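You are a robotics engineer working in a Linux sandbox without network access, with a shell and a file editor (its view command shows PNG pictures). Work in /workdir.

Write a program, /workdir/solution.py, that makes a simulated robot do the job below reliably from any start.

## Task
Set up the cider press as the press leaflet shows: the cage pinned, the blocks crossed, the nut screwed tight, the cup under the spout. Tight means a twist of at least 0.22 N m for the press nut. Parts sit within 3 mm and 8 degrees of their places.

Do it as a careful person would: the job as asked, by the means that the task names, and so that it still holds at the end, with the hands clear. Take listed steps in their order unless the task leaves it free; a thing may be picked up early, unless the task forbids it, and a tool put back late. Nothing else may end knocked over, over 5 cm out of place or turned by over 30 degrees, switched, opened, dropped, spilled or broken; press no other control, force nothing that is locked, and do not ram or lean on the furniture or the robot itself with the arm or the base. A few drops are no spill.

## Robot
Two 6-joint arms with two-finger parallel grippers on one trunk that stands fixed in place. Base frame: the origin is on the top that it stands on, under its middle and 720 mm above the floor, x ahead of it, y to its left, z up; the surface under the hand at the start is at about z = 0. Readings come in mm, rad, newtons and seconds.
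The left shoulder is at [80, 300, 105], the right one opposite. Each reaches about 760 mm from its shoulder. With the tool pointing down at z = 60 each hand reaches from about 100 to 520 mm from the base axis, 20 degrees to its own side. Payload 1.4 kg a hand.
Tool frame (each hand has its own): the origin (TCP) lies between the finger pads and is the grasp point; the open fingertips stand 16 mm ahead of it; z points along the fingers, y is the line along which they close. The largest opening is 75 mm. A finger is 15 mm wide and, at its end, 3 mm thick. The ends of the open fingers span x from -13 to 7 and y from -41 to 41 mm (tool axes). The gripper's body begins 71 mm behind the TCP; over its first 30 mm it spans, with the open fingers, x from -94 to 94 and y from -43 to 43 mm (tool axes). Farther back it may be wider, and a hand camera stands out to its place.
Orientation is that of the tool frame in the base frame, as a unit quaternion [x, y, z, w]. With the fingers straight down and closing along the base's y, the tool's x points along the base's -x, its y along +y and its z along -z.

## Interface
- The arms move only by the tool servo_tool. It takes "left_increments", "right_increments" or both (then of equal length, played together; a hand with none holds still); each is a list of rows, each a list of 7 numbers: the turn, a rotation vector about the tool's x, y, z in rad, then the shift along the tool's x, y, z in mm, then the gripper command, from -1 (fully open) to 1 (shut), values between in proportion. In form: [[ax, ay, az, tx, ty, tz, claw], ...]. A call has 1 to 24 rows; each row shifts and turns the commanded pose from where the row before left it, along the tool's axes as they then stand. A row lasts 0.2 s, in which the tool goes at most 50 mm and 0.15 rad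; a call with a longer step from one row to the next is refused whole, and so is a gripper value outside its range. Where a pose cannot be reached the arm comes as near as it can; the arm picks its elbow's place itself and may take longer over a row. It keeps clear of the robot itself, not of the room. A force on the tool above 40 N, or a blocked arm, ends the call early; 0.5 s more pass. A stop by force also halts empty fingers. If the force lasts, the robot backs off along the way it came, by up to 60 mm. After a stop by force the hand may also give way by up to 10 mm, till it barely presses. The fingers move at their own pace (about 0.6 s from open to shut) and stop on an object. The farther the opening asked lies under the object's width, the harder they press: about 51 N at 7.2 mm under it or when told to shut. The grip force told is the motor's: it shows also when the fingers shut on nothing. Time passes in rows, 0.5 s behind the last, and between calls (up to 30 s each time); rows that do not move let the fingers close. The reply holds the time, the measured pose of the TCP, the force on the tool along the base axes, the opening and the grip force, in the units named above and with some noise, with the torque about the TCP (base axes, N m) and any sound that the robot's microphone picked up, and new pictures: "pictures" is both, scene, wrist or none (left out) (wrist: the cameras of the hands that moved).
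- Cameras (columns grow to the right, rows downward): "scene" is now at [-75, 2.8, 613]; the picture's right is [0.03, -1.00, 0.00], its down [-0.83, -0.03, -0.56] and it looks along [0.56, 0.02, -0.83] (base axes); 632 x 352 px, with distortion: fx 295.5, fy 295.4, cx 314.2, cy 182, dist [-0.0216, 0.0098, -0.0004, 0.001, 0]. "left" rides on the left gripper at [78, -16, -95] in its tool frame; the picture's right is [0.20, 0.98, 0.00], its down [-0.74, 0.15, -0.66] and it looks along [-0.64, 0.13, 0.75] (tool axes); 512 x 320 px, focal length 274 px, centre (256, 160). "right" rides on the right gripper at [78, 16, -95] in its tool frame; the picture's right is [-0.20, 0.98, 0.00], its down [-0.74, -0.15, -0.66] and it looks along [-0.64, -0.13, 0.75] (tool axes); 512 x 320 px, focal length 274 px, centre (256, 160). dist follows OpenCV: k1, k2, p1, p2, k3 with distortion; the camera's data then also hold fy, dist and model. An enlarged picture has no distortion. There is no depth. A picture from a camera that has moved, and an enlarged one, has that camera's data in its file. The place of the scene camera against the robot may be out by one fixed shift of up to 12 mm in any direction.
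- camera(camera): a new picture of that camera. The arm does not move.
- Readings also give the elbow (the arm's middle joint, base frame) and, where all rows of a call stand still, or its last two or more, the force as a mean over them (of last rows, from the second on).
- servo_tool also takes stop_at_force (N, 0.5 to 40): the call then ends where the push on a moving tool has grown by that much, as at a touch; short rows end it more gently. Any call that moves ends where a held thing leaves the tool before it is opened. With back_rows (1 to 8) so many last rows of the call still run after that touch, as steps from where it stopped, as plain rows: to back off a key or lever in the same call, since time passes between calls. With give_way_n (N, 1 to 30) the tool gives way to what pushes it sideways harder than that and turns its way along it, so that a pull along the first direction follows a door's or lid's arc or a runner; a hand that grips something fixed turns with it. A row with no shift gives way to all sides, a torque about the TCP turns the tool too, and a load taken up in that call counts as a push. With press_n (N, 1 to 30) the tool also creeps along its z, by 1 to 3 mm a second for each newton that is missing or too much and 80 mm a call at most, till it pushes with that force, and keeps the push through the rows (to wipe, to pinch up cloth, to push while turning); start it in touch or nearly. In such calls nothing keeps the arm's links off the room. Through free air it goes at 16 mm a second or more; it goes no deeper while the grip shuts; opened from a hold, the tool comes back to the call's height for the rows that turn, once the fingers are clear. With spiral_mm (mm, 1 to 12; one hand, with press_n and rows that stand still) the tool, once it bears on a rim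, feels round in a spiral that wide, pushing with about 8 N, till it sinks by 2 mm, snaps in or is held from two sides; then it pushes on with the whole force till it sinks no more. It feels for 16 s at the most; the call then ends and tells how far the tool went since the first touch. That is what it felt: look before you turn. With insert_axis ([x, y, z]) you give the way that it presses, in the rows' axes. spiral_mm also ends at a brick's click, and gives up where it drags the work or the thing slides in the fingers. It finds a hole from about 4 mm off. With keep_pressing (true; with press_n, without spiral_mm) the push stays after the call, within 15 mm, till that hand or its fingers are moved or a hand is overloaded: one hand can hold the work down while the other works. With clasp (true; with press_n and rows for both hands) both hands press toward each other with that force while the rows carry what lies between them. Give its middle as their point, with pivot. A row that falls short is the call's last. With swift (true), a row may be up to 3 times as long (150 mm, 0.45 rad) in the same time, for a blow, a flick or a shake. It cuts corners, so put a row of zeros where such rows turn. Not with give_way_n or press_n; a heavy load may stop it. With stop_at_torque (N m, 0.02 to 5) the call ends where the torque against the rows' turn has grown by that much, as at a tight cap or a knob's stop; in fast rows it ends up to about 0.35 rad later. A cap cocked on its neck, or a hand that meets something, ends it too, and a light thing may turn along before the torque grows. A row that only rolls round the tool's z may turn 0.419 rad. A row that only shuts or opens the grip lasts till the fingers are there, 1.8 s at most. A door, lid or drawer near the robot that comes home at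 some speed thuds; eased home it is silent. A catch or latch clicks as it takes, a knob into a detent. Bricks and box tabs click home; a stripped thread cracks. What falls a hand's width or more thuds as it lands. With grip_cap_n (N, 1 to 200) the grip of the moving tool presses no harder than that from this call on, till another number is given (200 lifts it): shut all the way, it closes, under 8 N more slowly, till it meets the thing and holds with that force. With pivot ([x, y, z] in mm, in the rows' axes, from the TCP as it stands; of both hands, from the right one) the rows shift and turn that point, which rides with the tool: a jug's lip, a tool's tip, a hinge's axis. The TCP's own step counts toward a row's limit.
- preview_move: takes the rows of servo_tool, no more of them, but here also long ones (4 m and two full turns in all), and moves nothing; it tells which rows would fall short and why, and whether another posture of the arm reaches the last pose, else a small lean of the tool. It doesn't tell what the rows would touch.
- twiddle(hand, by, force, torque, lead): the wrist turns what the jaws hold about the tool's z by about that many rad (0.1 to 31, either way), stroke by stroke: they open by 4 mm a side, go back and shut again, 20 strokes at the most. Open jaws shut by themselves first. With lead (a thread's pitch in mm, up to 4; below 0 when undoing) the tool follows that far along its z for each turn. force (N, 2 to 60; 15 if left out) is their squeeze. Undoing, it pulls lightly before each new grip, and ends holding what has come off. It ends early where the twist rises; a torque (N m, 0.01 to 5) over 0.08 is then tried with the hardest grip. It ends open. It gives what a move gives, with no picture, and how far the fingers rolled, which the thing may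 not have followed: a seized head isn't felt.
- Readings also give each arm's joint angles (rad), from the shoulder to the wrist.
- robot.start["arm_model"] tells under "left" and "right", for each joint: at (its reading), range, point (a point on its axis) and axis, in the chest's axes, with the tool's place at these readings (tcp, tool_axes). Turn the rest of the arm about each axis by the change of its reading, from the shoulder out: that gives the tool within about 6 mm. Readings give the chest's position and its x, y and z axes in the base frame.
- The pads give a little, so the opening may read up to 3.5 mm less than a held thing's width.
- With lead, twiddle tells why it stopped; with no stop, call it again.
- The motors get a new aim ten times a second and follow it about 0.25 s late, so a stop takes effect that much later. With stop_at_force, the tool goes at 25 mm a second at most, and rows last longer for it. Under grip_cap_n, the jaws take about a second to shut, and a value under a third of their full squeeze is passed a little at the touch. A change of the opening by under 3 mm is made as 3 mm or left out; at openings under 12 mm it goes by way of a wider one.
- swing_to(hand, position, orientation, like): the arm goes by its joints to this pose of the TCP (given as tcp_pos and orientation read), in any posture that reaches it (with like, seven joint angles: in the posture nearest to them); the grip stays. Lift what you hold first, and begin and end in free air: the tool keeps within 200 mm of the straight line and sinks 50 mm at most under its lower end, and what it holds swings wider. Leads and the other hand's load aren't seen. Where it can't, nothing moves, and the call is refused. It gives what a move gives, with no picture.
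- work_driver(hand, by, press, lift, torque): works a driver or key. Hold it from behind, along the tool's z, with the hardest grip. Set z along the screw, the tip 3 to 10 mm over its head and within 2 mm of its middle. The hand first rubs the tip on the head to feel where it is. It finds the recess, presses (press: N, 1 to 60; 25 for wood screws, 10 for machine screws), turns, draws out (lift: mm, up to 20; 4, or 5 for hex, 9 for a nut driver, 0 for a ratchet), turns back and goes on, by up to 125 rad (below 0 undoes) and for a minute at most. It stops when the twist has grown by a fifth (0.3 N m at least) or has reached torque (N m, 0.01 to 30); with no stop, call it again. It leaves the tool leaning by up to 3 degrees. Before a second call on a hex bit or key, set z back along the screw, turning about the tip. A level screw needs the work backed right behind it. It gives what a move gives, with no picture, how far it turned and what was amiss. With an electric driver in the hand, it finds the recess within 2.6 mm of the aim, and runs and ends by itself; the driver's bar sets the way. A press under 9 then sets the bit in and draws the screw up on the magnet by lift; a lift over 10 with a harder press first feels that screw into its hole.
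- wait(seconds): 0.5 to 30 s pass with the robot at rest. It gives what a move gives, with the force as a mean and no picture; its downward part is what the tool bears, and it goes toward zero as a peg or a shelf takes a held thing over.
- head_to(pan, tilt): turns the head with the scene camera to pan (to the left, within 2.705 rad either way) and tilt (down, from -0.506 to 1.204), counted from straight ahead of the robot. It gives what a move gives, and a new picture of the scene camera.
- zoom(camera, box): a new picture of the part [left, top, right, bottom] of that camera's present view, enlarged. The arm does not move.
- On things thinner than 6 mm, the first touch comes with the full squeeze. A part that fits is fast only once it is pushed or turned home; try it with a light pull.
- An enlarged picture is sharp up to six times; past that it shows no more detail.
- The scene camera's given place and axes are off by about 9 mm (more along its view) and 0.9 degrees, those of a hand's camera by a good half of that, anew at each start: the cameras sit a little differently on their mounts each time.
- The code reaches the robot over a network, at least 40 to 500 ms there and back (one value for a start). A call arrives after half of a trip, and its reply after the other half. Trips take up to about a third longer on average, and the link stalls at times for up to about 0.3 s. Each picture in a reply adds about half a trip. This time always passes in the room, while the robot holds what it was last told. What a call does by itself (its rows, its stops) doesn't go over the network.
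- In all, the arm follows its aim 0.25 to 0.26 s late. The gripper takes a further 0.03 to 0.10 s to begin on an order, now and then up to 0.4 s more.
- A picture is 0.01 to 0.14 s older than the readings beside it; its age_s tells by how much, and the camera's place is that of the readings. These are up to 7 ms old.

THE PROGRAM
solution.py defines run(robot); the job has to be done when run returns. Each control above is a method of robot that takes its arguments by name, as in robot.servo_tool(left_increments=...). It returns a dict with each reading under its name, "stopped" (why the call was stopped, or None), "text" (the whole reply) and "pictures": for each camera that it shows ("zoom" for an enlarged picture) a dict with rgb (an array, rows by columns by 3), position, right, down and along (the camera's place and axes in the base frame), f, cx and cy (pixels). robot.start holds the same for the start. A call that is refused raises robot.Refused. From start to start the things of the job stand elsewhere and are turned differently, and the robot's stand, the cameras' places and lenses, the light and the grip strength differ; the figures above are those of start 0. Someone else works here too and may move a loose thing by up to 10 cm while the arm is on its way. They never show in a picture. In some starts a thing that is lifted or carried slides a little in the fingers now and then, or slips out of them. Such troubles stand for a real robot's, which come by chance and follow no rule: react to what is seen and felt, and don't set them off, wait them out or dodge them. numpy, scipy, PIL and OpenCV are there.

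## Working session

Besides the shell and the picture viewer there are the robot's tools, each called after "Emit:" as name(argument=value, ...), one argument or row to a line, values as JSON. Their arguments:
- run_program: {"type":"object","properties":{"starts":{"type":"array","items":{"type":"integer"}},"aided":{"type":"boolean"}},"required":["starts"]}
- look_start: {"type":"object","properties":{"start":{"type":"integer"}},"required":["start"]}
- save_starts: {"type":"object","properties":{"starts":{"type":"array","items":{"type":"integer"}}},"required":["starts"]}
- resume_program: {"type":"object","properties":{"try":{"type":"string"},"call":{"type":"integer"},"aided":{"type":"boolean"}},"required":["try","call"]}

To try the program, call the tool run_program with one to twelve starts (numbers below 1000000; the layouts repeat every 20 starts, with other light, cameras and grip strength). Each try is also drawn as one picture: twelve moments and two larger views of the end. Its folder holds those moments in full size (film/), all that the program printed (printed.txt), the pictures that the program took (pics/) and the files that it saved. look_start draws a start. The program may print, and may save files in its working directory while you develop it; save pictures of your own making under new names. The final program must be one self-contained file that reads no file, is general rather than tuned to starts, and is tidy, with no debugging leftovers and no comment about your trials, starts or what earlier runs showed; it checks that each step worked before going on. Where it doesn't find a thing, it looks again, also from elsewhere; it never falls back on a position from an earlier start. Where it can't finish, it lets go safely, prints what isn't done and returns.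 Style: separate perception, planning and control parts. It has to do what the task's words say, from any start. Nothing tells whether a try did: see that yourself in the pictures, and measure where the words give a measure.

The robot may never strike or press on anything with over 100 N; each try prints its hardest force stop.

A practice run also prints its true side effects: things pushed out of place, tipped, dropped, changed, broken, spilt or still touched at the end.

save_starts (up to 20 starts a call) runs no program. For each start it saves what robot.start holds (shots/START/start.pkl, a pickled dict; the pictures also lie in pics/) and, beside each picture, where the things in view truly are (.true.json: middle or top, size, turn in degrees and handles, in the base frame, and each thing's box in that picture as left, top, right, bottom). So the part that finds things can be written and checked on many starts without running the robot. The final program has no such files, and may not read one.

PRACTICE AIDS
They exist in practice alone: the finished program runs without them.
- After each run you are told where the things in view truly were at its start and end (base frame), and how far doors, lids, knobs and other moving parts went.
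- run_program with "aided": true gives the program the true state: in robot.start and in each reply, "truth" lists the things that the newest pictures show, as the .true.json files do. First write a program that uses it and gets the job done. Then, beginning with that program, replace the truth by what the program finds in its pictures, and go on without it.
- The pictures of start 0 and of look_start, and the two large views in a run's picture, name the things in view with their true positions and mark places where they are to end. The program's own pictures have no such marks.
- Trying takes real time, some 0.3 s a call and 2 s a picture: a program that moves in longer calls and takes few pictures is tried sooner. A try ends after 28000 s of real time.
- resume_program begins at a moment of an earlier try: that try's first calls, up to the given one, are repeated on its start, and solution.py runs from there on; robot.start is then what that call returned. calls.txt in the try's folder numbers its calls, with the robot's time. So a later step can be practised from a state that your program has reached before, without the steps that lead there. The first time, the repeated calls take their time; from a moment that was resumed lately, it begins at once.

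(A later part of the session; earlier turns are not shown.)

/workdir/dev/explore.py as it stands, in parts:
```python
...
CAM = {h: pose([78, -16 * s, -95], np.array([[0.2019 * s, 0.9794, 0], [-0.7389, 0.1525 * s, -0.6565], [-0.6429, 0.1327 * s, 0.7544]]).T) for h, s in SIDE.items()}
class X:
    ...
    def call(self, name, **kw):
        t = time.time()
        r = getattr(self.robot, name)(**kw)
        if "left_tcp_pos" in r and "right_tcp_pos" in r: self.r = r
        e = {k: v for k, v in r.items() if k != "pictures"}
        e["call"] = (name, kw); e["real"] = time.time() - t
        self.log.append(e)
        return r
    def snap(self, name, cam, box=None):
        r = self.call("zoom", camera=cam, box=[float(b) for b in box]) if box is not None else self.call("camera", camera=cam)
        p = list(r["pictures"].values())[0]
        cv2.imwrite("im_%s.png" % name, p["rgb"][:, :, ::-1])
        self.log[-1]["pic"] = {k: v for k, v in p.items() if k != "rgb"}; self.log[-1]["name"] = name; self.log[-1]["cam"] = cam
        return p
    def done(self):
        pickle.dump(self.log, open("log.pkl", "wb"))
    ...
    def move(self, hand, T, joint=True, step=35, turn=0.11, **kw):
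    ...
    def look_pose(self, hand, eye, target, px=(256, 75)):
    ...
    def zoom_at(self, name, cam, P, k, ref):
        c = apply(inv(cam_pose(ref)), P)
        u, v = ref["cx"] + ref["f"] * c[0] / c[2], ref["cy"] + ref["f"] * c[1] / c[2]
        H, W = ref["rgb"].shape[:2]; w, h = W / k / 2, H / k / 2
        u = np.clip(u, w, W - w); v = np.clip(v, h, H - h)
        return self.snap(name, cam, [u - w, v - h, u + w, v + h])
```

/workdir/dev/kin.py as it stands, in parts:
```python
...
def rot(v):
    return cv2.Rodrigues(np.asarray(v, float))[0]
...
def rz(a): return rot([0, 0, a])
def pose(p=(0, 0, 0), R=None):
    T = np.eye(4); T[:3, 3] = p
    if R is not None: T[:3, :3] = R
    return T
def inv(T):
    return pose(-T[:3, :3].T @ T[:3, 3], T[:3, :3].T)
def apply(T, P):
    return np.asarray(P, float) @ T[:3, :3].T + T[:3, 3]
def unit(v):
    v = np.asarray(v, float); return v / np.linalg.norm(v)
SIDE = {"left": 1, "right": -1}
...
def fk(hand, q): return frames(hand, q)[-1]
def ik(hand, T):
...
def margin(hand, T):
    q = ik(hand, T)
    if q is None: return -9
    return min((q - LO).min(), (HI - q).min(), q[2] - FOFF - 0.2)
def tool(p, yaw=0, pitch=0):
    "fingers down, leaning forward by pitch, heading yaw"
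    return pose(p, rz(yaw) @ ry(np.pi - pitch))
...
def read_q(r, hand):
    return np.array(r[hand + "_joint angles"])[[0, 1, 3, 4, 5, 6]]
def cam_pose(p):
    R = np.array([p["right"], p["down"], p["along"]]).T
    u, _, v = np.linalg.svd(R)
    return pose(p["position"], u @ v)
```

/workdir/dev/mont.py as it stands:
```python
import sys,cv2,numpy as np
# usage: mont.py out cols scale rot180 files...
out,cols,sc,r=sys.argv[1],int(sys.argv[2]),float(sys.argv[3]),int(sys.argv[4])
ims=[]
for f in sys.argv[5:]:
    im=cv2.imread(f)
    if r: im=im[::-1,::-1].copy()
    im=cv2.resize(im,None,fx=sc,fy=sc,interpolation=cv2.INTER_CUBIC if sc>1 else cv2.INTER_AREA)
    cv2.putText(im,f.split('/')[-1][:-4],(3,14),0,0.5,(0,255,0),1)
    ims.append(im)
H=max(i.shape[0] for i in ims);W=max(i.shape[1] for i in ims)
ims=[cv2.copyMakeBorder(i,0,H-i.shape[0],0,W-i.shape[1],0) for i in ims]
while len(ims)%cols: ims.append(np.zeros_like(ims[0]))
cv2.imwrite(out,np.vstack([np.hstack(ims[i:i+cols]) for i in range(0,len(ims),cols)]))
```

View /workdir/tmp/a.png

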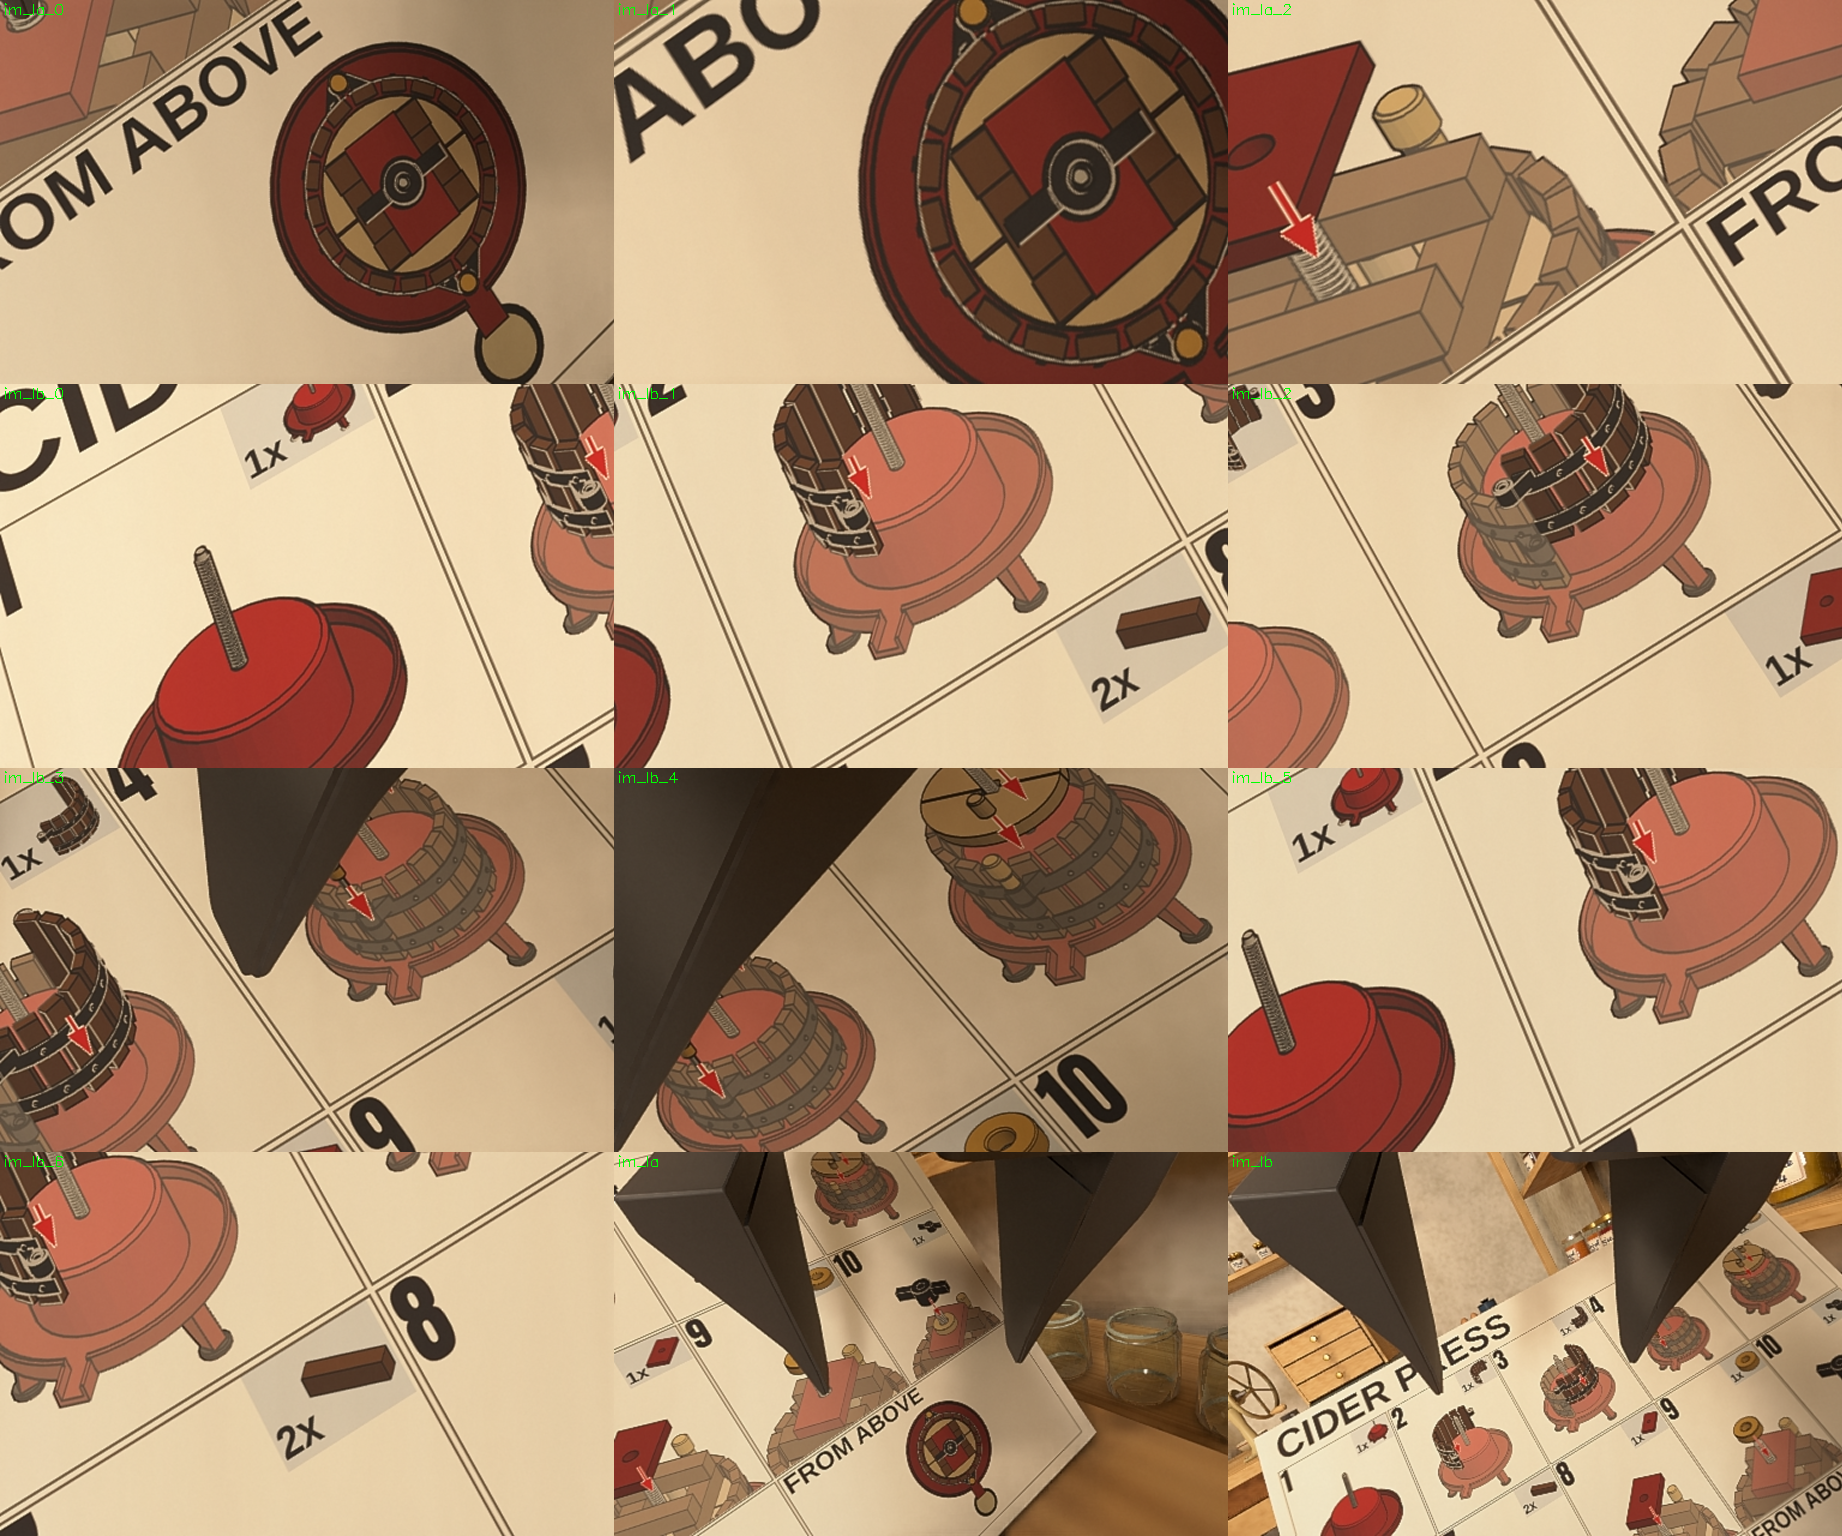

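View /workdir/tmp/b.png

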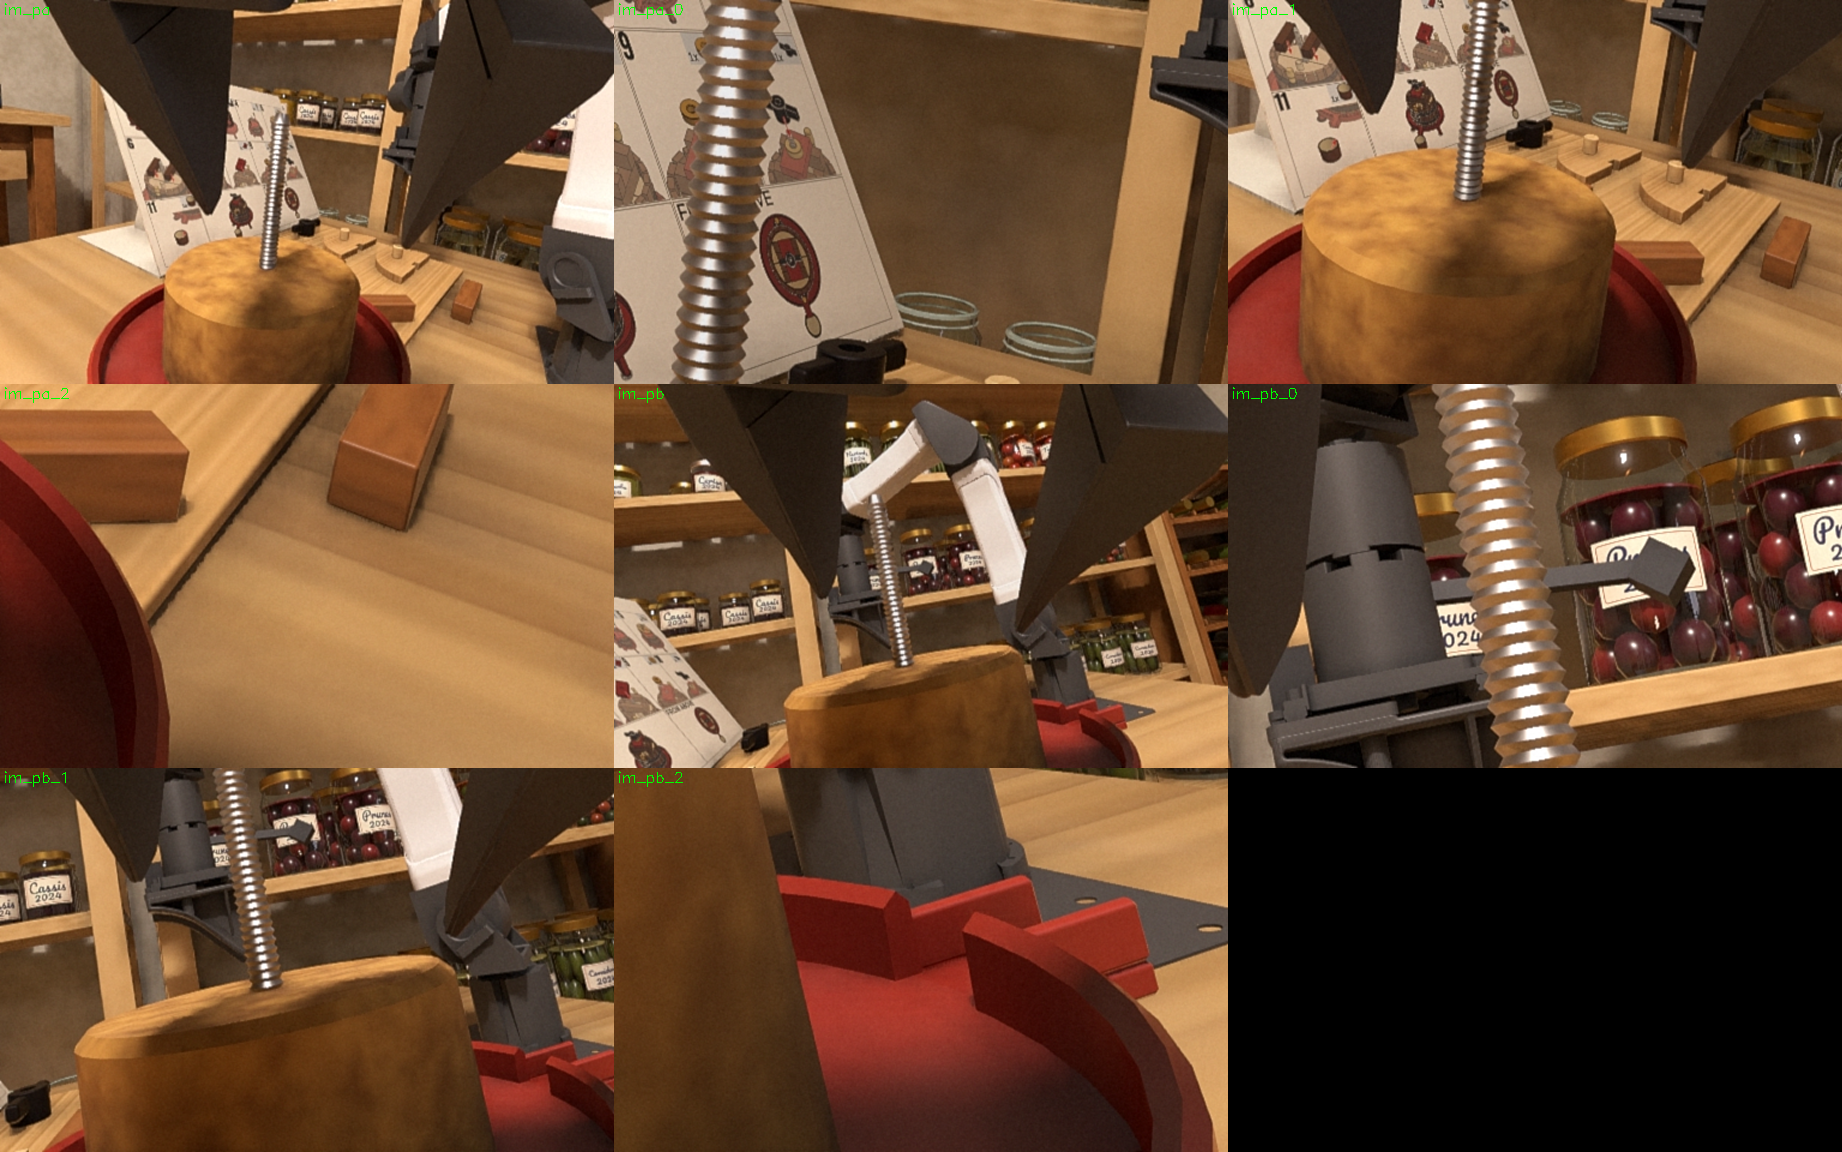

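View /workdir/tmp/c.png

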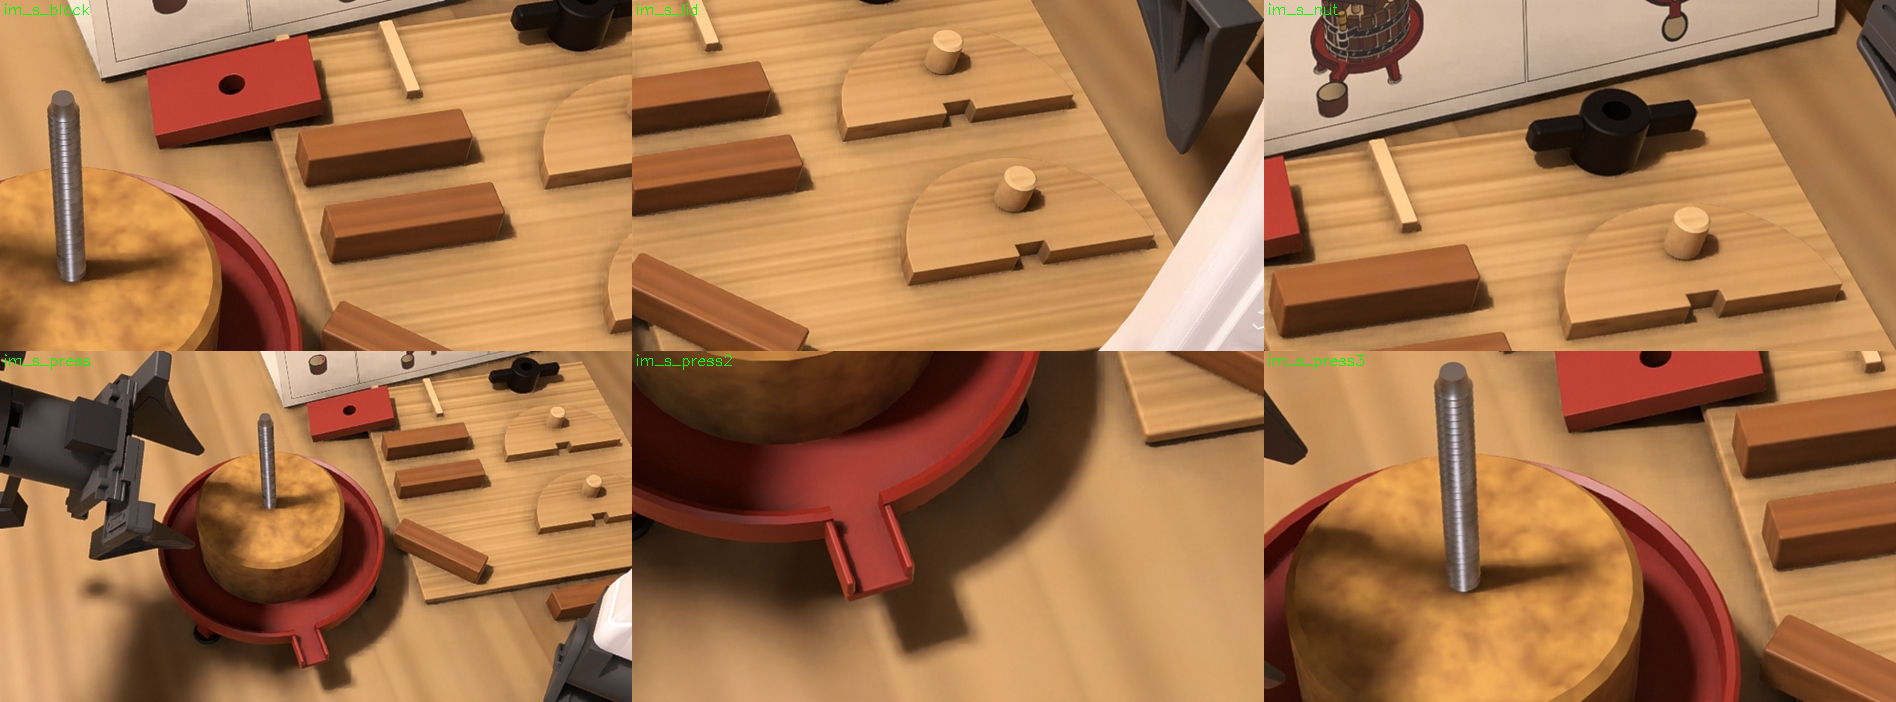

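View /workdir/tmp/d.png

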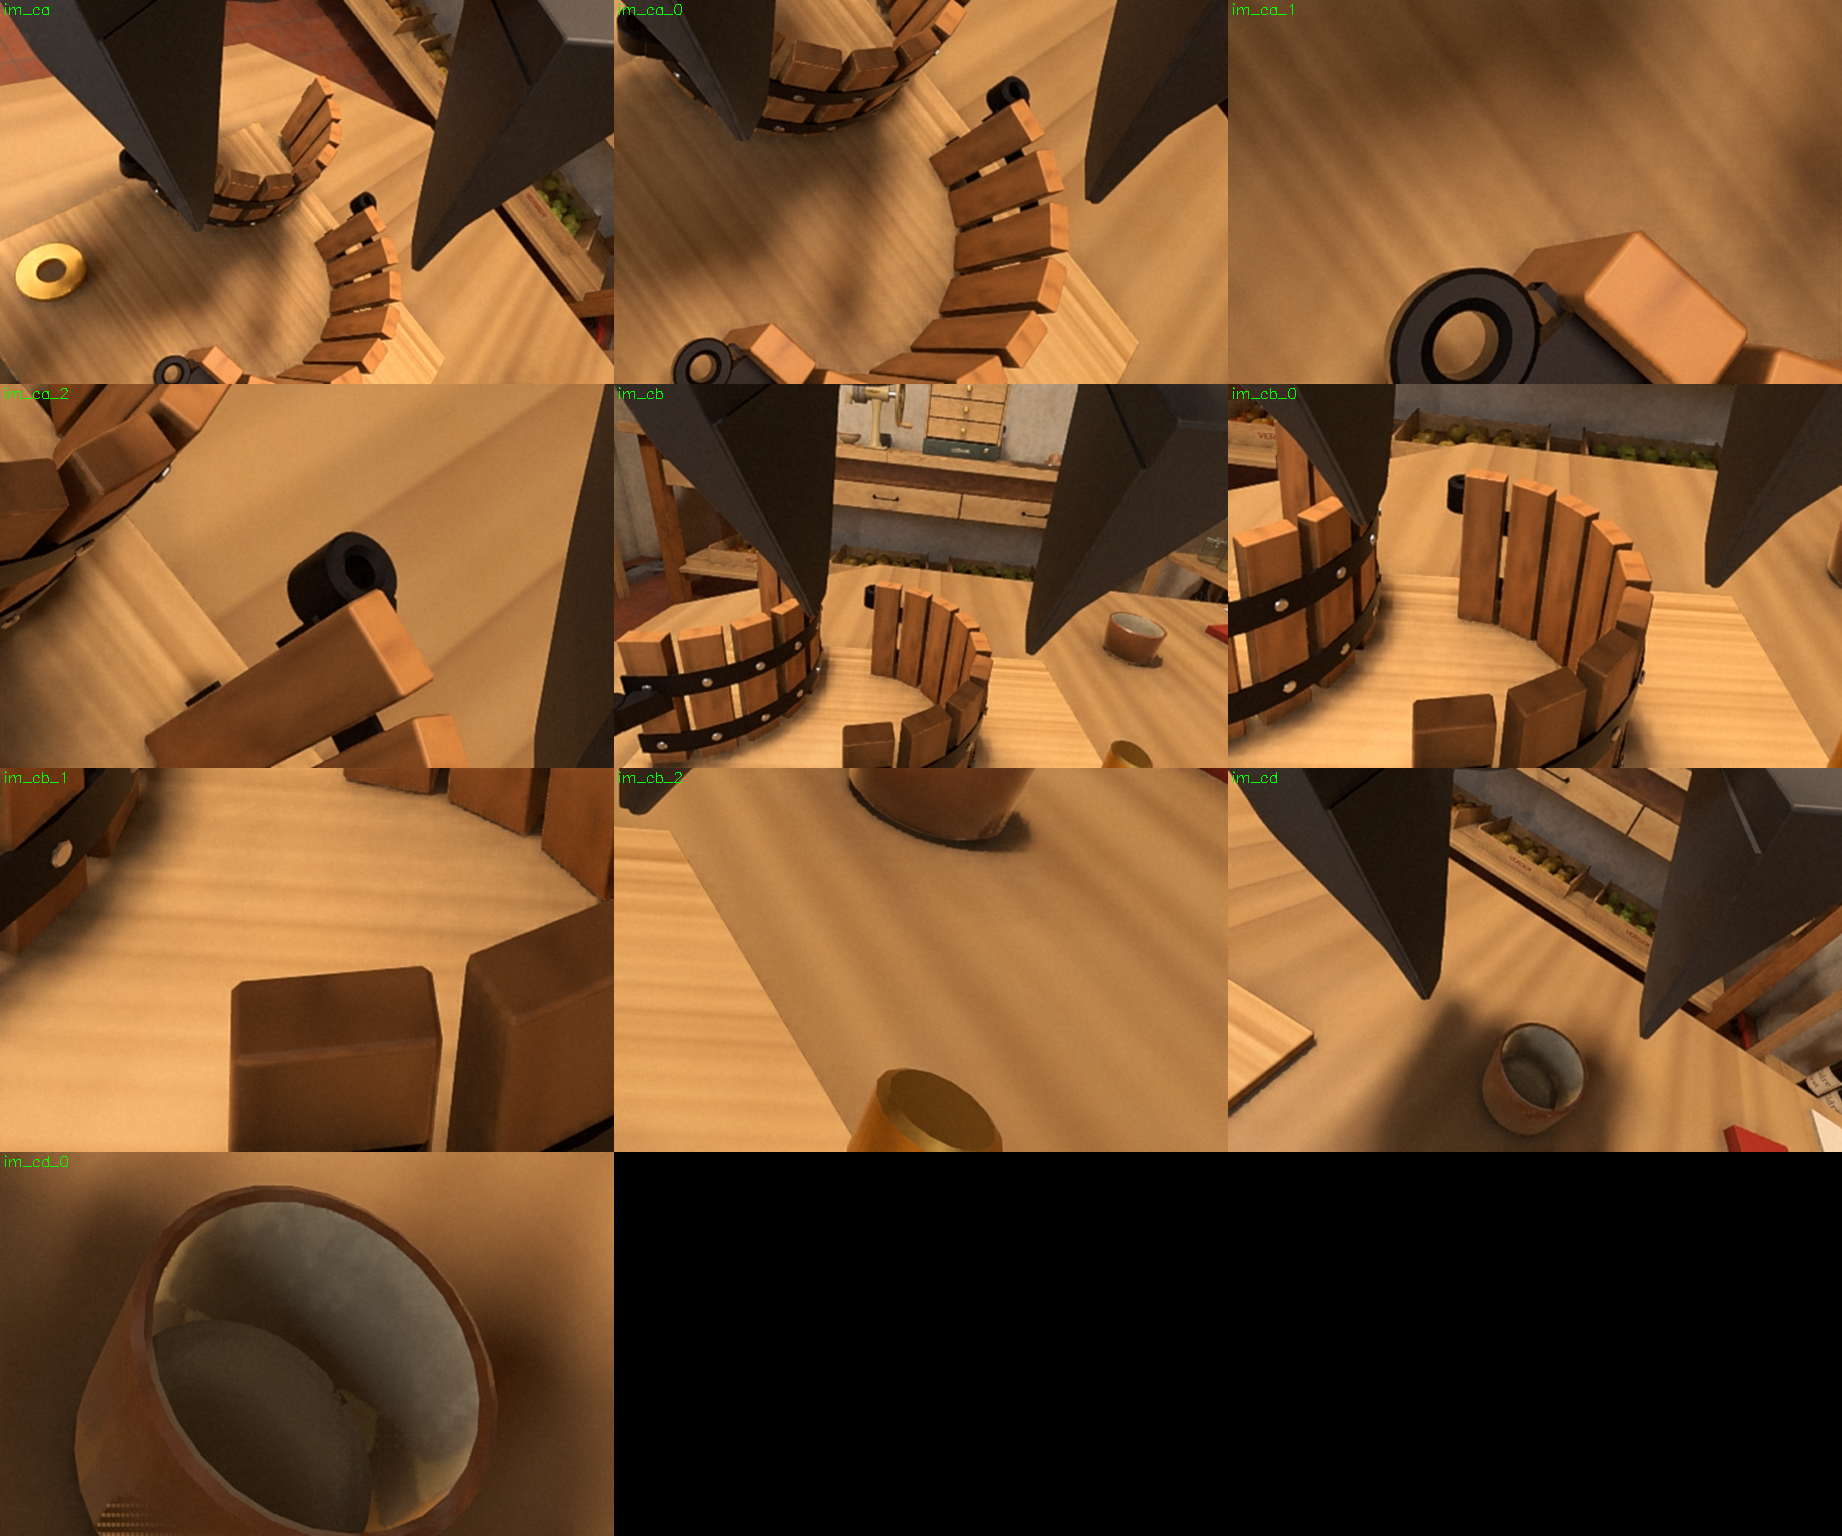

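```bash
cd /workdir
cat > tmp/t.py <<'EOF'
import sys; sys.path.insert(0,'dev')
from kin import *
log=pickle.load(open('runs/005_start7/log.pkl','rb'))
P={e['name']:e['pic'] for e in log if 'pic' in e}
def K(p): return np.array([[p['f'],0,p['cx']],[0,p['f'],p['cy']],[0,0,1]])
for name in ('la_0','la_1'):
    p=P[name]; im=cv2.imread(f'runs/005_start7/im_{name}.png')
    C=cam_pose(p)
    t=np.radians(24)
    # plane basis
    u=np.array([0,-1,0.]); v=-np.array([np.sin(t),0,np.cos(t)]); n=np.cross(u,v)
    c=P['la_0']; d=cam_pose(c)[:3,:3]@np.linalg.inv(K(c))@[511-403/1.2,319-183/1.2,1]
    o=C[:3,3]+d*(np.array([570,-560,45])-C[:3,3])@n/(d@n)*0 if False else C[:3,3]+d*(((np.array([570,-560,45])-C[:3,3])@n)/(d@n))
    s=0.075
    H=K(p)@C[:3,:3].T@np.stack([u*s,v*s,o-C[:3,3]-u*s*450-v*s*450],1)
    out=cv2.warpPerspective(im,H,(900,1200),flags=cv2.WARP_INVERSE_MAP|cv2.INTER_CUBIC)
    out=np.clip((out/255.)**0.7*300,0,255).astype('u1')
    cv2.imwrite(f'tmp/{name}.png',out)
cv2.imwrite('tmp/a.png',np.hstack([cv2.imread('tmp/la_0.png'),cv2.imread('tmp/la_1.png')]))
EOF
python3 tmp/t.py
```

```text
(no output)
```

View /workdir/tmp/a.png

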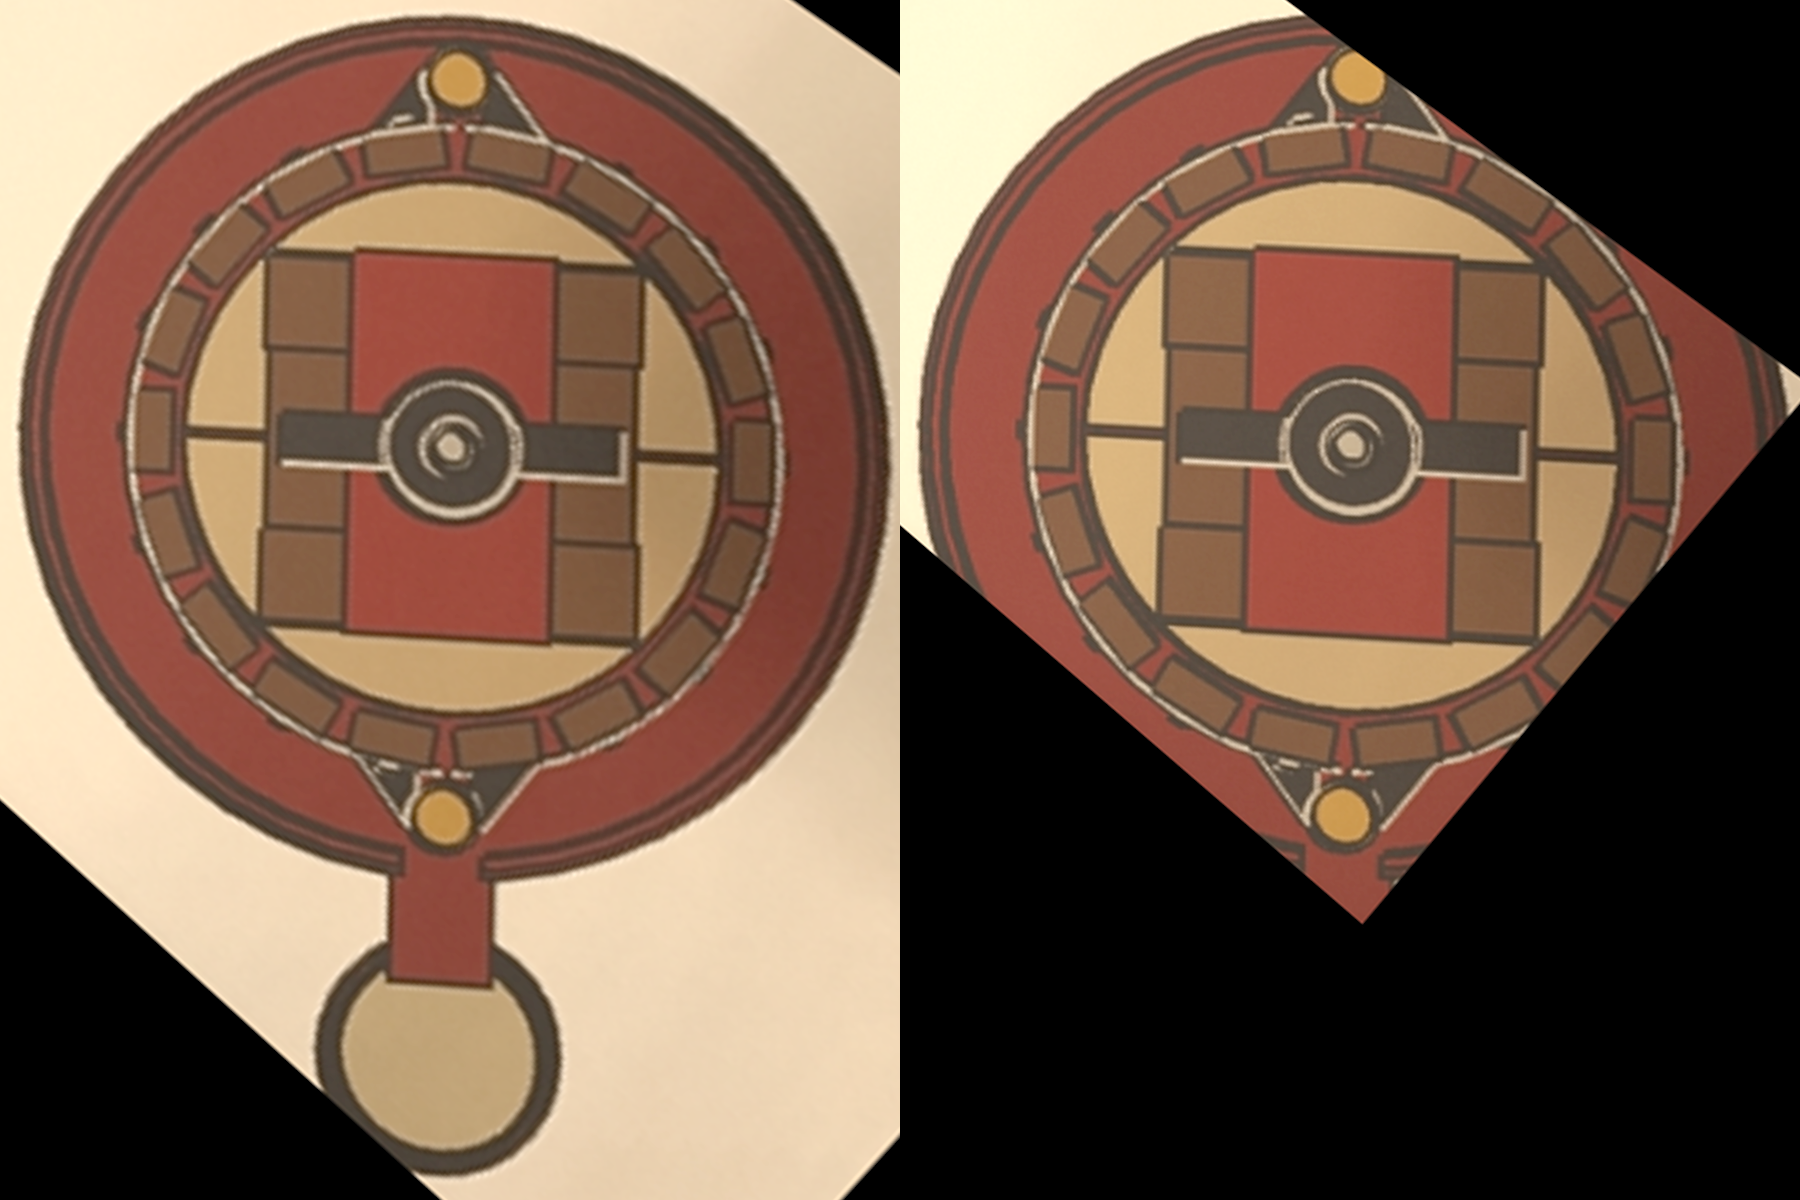

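```bash
cd /workdir
python3 - <<'EOF'
import pickle
d={}
for i in range(20):
    s=pickle.load(open(f'/workdir/shots/{i}/start.pkl','rb')); d[round(s['pictures']['scene']['f'],1)]=i
assert len(d)==20
open('/workdir/dev/ident.py','w').write(f"def start_id(robot):\n    return {d}.get(round(robot.start['pictures']['scene']['f'], 1), -1)\n")
EOF
sed -i 's/^        print(hand, "to", T.*$/        self.log[-1]["goal"] = T/' dev/explore.py
cat > tmp/main.py <<'EOF'
def run(robot):
    x = X(robot); t0 = time.time(); sid = start_id(robot)
    def see(h, name, eye, tgt, zooms=(), px=(256, 80)):
        T = x.look_pose(h, eye, tgt, px)
        if T is None: print("no pose", name); return
        x.move(h, T, step=45, turn=0.14)
        p = x.snap(name, h)
        for i, (P, k) in enumerate(zooms): x.zoom_at("%s_%d" % (name, i), h, P, k, p)
    def claw(h, c):
        x.claw[h] = c; x.call("servo_tool", **{h + "_increments": [[0] * 6 + [c]] * 2})
    try:
        x.move("left", tool([380, 300, 220], 0, 0.5))
        x.move("right", tool([380, -300, 260], 0, 0.6))
        if sid == 2:
            for h in SIDE:
                for c in (-1, -0.3, 0.4, 1):
                    claw(h, c); x.snap("%s_c%d" % (h, round(c * 10)), h)
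                    if h == "right": x.snap("%s_c%dz" % (h, round(c * 10)), h, [128, 80, 384, 240] if c > -0.5 else [100, 70, 412, 265])
                claw(h, -1)
            p = x.call("head_to", pan=0, tilt=0.7)["pictures"]["scene"]
            eye = np.array(p["position"])
            x.move("right", tool([330, -100, 330], 0.7, 1.0))
            for name, P, ax in (("side", [300, 60, 330], 1), ("front", [300, 60, 330], 0)):
                P = np.array(P, float); best = None
                for sg in (1, -1):
                  for a in np.radians(np.arange(0, 360, 5)):
                    d = unit(P - eye) * sg; z = rot(d * a) @ unit(np.cross(d, [0, 0, 1]))
                    R = np.stack([np.cross(d, z), d, z], 1) if ax else np.stack([d, np.cross(z, d), z], 1)
                    T = pose(P + R @ [30, 0, 70], R); m = margin("right", T)
                    if best is None or m > best[0]: best = (m, T)
                print(name, best[0], best[1][:3, 3])
                x.move("right", best[1])
                for c in (-1, 1):
                    claw("right", c); x.zoom_at("%s%d" % (name, c), "scene", P, 2.3, p)
                    x.zoom_at("%s%dz" % (name, c), "scene", apply(best[1], [-15, 0, -35]), 4, p)
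        elif sid == 3:
            p = x.call("head_to", pan=0, tilt=1.0)["pictures"]["scene"]
            x.snap("s", "scene")
            x.move("left", tool([100, 560, 240], 1.4, 0.6))
            for n, P, k in (("hi", [365, 257, 53], 5), ("lo", [275, 393, 53], 5), ("pins", [280, 160, 45], 6), ("washer", [259, -6, 5], 6), ("cup", [513, 109, 19], 6), ("press", [280, -155, 100], 3), ("plate", [462, -167, 6], 6)):
                x.zoom_at("s_" + n, "scene", P, k, p)
            x.move("left", tool([380, 300, 240], 0, 0.6))
            x.move("right", tool([300, -60, 300], 0.8, 0.9))
            see("right", "r1", [230, -60, 150], [320, 250, 50], [([280, 160, 45], 3), ([280, 290, 55], 6), ([365, 257, 50], 1.7), ([450, 290, 55], 6)], (256, 100))
            see("right", "r2", [150, 20, 170], [300, 250, 50], [([280, 160, 45], 3), ([280, 290, 55], 6), ([365, 257, 50], 1.9), ([275, 393, 50], 2.5), ([185, 370, 45], 6)], (256, 100))
        elif sid in (1, 5):
            p = x.call("head_to", pan=0, tilt=1.0)["pictures"]["scene"]
            x.zoom_at("s_press", "scene", [280, -155, 100], 3, p)
            rng = np.random.default_rng(sid)
            h = "left" if sid == 1 else "right"
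            if sid == 1:
                x.move("left", tool([300, 100, 260], -0.7, 0.9))
                see("left", "low", [230, 130, 150], [270, -155, 100], [([270, -155, 105], 1.3), ([280, -155, 195], 6), ([180, -155, 40], 4), ([280, -100, 40], 3)], (256, 90))
            x.log[-1]["tour"] = 1
            n = 0
            while n < 30:
                if h == "left": P = [rng.uniform(130, 480), rng.uniform(-60, 200), rng.uniform(170, 330)]
                else: P = [rng.uniform(130, 380), rng.uniform(-330, 0), rng.uniform(260, 400)]
                T = tool(P, rng.uniform(-3.2, 3.2), rng.uniform(0, 1.2)) @ pose(R=rz(rng.uniform(-0.8, 0.8)))
                if margin(h, T) < 0.1: continue
                C = T @ CAM[h]
                c = apply(inv(C), [[280, -155, 60], [280, -155, 130]]); uv = c[:, :2] / c[:, 2:] * 274 + [256, 160]
                if c[:, 2].min() < 170 or abs(uv[:, 0] - 256).max() > 130 or uv[:, 1].min() < 50 or uv[:, 1].max() > 150 or C[2, 3] < 200: continue
                q0, q1 = read_q(x.r, h), ik(h, T)
                if min(fk(h, q0 + (q1 - q0) * t)[2, 3] for t in np.linspace(0, 1, 9)) < (165 if h == "left" else 250): continue
                if np.abs(q1 - q0).max() > (1.1 if n else 3): continue
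                x.move(h, T, step=45, turn=0.14); x.snap("t%02d" % n, h); n += 1
    finally:
        x.done(); print(round(time.time() - t0), x.r["clock"])
EOF
cat dev/kin.py dev/explore.py dev/ident.py tmp/main.py > solution.py
```

```text
(no output)
```

Emit:
run_program(
  starts=[2,3,1,5],
)

```text
start 2: the program ran to its end; ended at 44 s after 40 calls; force stops 0; side effects: none; picture: runs/006_start2/film.png
truly, at the start (base frame, mm): low-eyed cage half middle [408.0, 371.0, 53.0], turned 91.0 degrees; high-eyed cage half middle [367.0, 253.0, 53.0], turned -85.0 degrees; locking pin middle [260.0, 148.0, 45.0], turned -85.0 degrees; half-moon lid middle [249.0, -528.0, 26.0], turned -153.0 degrees; locking pin middle [315.0, 152.0, 45.0], turned -85.0 degrees; half-moon lid middle [386.0, -469.0, 26.0], turned -88.0 degrees; pressing block middle [230.0, -334.0, 21.0], turned -88.0 degrees; pressing block middle [463.0, -170.0, 11.0], turned 80.0 degrees; pressing block middle [334.0, -330.0, 21.0], turned -88.0 degrees; pressing block middle [386.0, -328.0, 21.0], turned -88.0 degrees; thrust plate middle [569.0, -169.0, 6.0], turned -74.0 degrees; thrust washer middle [254.0, 371.0, 15.0], turned -173.0 degrees; tasting cup middle [530.0, 14.0, 19.0], turned -16.0 degrees; press nut middle [465.0, -460.0, 23.0], turned -88.0 degrees; cage board middle [346.0, 265.0, 22.0], turned -85.0 degrees; block board middle [348.0, -415.0, 9.0], turned -88.0 degrees
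truly, at the end (base frame, mm): low-eyed cage half middle [408.0, 371.0, 53.0], turned 91.0 degrees; high-eyed cage half middle [367.0, 253.0, 53.0], turned -85.0 degrees; locking pin middle [260.0, 148.0, 45.0], turned -85.0 degrees; half-moon lid middle [249.0, -528.0, 26.0], turned -153.0 degrees; locking pin middle [315.0, 152.0, 45.0], turned -85.0 degrees; half-moon lid middle [386.0, -469.0, 26.0], turned -88.0 degrees; pressing block middle [230.0, -334.0, 21.0], turned -88.0 degrees; pressing block middle [334.0, -330.0, 21.0], turned -88.0 degrees; pressing block middle [386.0, -328.0, 21.0], turned -88.0 degrees; thrust washer middle [254.0, 371.0, 15.0], turned -173.0 degrees; tasting cup middle [530.0, 14.0, 19.0], turned -16.0 degrees; cage board middle [346.0, 265.0, 22.0], turned -85.0 degrees; cider press middle [280.0, -155.0, 104.0], turned -90.0 degrees
side 0.7631560701156506 [280.517 133.16  321.747]
front 0.7662659080414642 [322.863 132.418 324.266]
204 43.4

start 3: the program ran to its end; ended at 27 s after 27 calls; force stops 0; side effects: none; picture: runs/006_start3/film.png
truly, at the start (base frame, mm): low-eyed cage half middle [275.0, 393.0, 53.0], turned -69.0 degrees; high-eyed cage half middle [365.0, 257.0, 53.0], turned -90.0 degrees; locking pin middle [250.0, 160.0, 45.0], turned -90.0 degrees; half-moon lid middle [283.0, -475.0, 26.0], turned -90.0 degrees; locking pin middle [305.0, 160.0, 45.0], turned -90.0 degrees; half-moon lid middle [378.0, -476.0, 26.0], turned -90.0 degrees; pressing block middle [227.0, -334.0, 21.0], turned -90.0 degrees; pressing block middle [441.0, -415.0, 21.0], turned -83.0 degrees; pressing block middle [331.0, -335.0, 21.0], turned -90.0 degrees; pressing block middle [383.0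, -335.0, 21.0], turned -90.0 degrees; thrust plate middle [462.0, -167.0, 6.0], turned -90.0 degrees; thrust washer middle [259.0, -6.0, 5.0], turned -48.0 degrees; tasting cup middle [513.0, 109.0, 19.0], turned 5.0 degrees; press nut middle [170.0, -445.0, 13.0], turned -126.0 degrees; cage board middle [345.0, 270.0, 22.0], turned -90.0 degrees; block board middle [342.0, -420.0, 9.0], turned -90.0 degrees
truly, at the end (base frame, mm): low-eyed cage half middle [275.0, 393.0, 53.0], turned -69.0 degrees; high-eyed cage half middle [365.0, 257.0, 53.0], turned -90.0 degrees; locking pin middle [250.0, 160.0, 45.0], turned -90.0 degrees; locking pin middle [305.0, 160.0, 45.0], turned -90.0 degrees; pressing block middle [227.0, -334.0, 21.0], turned -90.0 degrees; pressing block middle [331.0, -335.0, 21.0], turned -90.0 degrees; thrust washer middle [259.0, -6.0, 5.0], turned -48.0 degrees; tasting cup middle [513.0, 109.0, 19.0], turned 5.0 degrees; press nut middle [170.0, -445.0, 13.0], turned -126.0 degrees; cage board middle [345.0, 270.0, 22.0], turned -90.0 degrees; cider press middle [280.0, -155.0, 104.0], turned -90.0 degrees
130 24.5

start 1: the simulator could not run this start; take another

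start 5: the program ran to its end; ended at 209 s after 64 calls; force stops 0; side effects: none; picture: runs/006_start5/film.png
truly, at the start (base frame, mm): low-eyed cage half middle [327.0, 444.0, 50.0], turned 124.0 degrees; high-eyed cage half middle [372.0, 255.0, 53.0], turned -92.0 degrees; locking pin middle [254.0, 162.0, 45.0], turned -92.0 degrees; half-moon lid middle [208.0, -451.0, 24.0], turned 178.0 degrees; locking pin middle [309.0, 160.0, 45.0], turned -92.0 degrees; half-moon lid middle [392.0, -462.0, 26.0], turned -90.0 degrees; pressing block middle [237.0, -302.0, 21.0], turned 173.0 degrees; pressing block middle [345.0, -321.0, 21.0], turned -90.0 degrees; pressing block middle [397.0, -321.0, 21.0], turned -90.0 degrees; thrust plate middle [466.0, -321.0, 23.0], turned 0.0 degrees; thrust washer middle [179.0, 271.0, 5.0], turned 107.0 degrees; tasting cup middle [554.0, 108.0, 19.0], turned 111.0 degrees; press nut middle [491.0, -164.0, 13.0], turned -74.0 degrees; cage board middle [352.0, 269.0, 22.0], turned -92.0 degrees; block board middle [356.0, -406.0, 9.0], turned -90.0 degrees; cider press middle [280.0, -155.0, 104.0], turned -90.0 degrees
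truly, at the end (base frame, mm): low-eyed cage half middle [327.0, 444.0, 50.0], turned 124.0 degrees; high-eyed cage half middle [372.0, 255.0, 53.0], turned -92.0 degrees; locking pin middle [254.0, 162.0, 45.0], turned -92.0 degrees; half-moon lid middle [208.0, -451.0, 24.0], turned 178.0 degrees; locking pin middle [309.0, 160.0, 45.0], turned -92.0 degrees; half-moon lid middle [392.0, -462.0, 26.0], turned -90.0 degrees; pressing block middle [405.0, -582.0, 11.0], turned -173.0 degrees; pressing block middle [237.0, -302.0, 21.0], turned 173.0 degrees; pressing block middle [345.0, -321.0, 21.0], turned -90.0 degrees; pressing block middle [397.0, -321.0, 21.0], turned -90.0 degrees; thrust plate middle [466.0, -321.0, 23.0], turned 0.0 degrees; thrust washer middle [179.0, 271.0, 5.0], turned 107.0 degrees; tasting cup middle [554.0, 108.0, 19.0], turned 111.0 degrees; press nut middle [491.0, -164.0, 13.0], turned -74.0 degrees; cage board middle [352.0, 269.0, 22.0], turned -92.0 degrees; cider press middle [280.0, -155.0, 104.0], turned -90.0 degrees
948 208.8
```

```bash
cd /workdir/runs; python3 ../dev/mont.py ../tmp/a.png 4 0.95 0 006_start2/im_left_c{-10,-3,4,10}.png 006_start2/im_right_c{-10,-3,4,10}.png 006_start2/im_right_c{-10,-3,4,10}z.png;  python3 ../dev/mont.py ../tmp/b.png 2 1.2 0 006_start2/im_side{-1,1}{,z}.png 006_start2/im_front{-1,1}{,z}.png
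```

```text
(no output)
```

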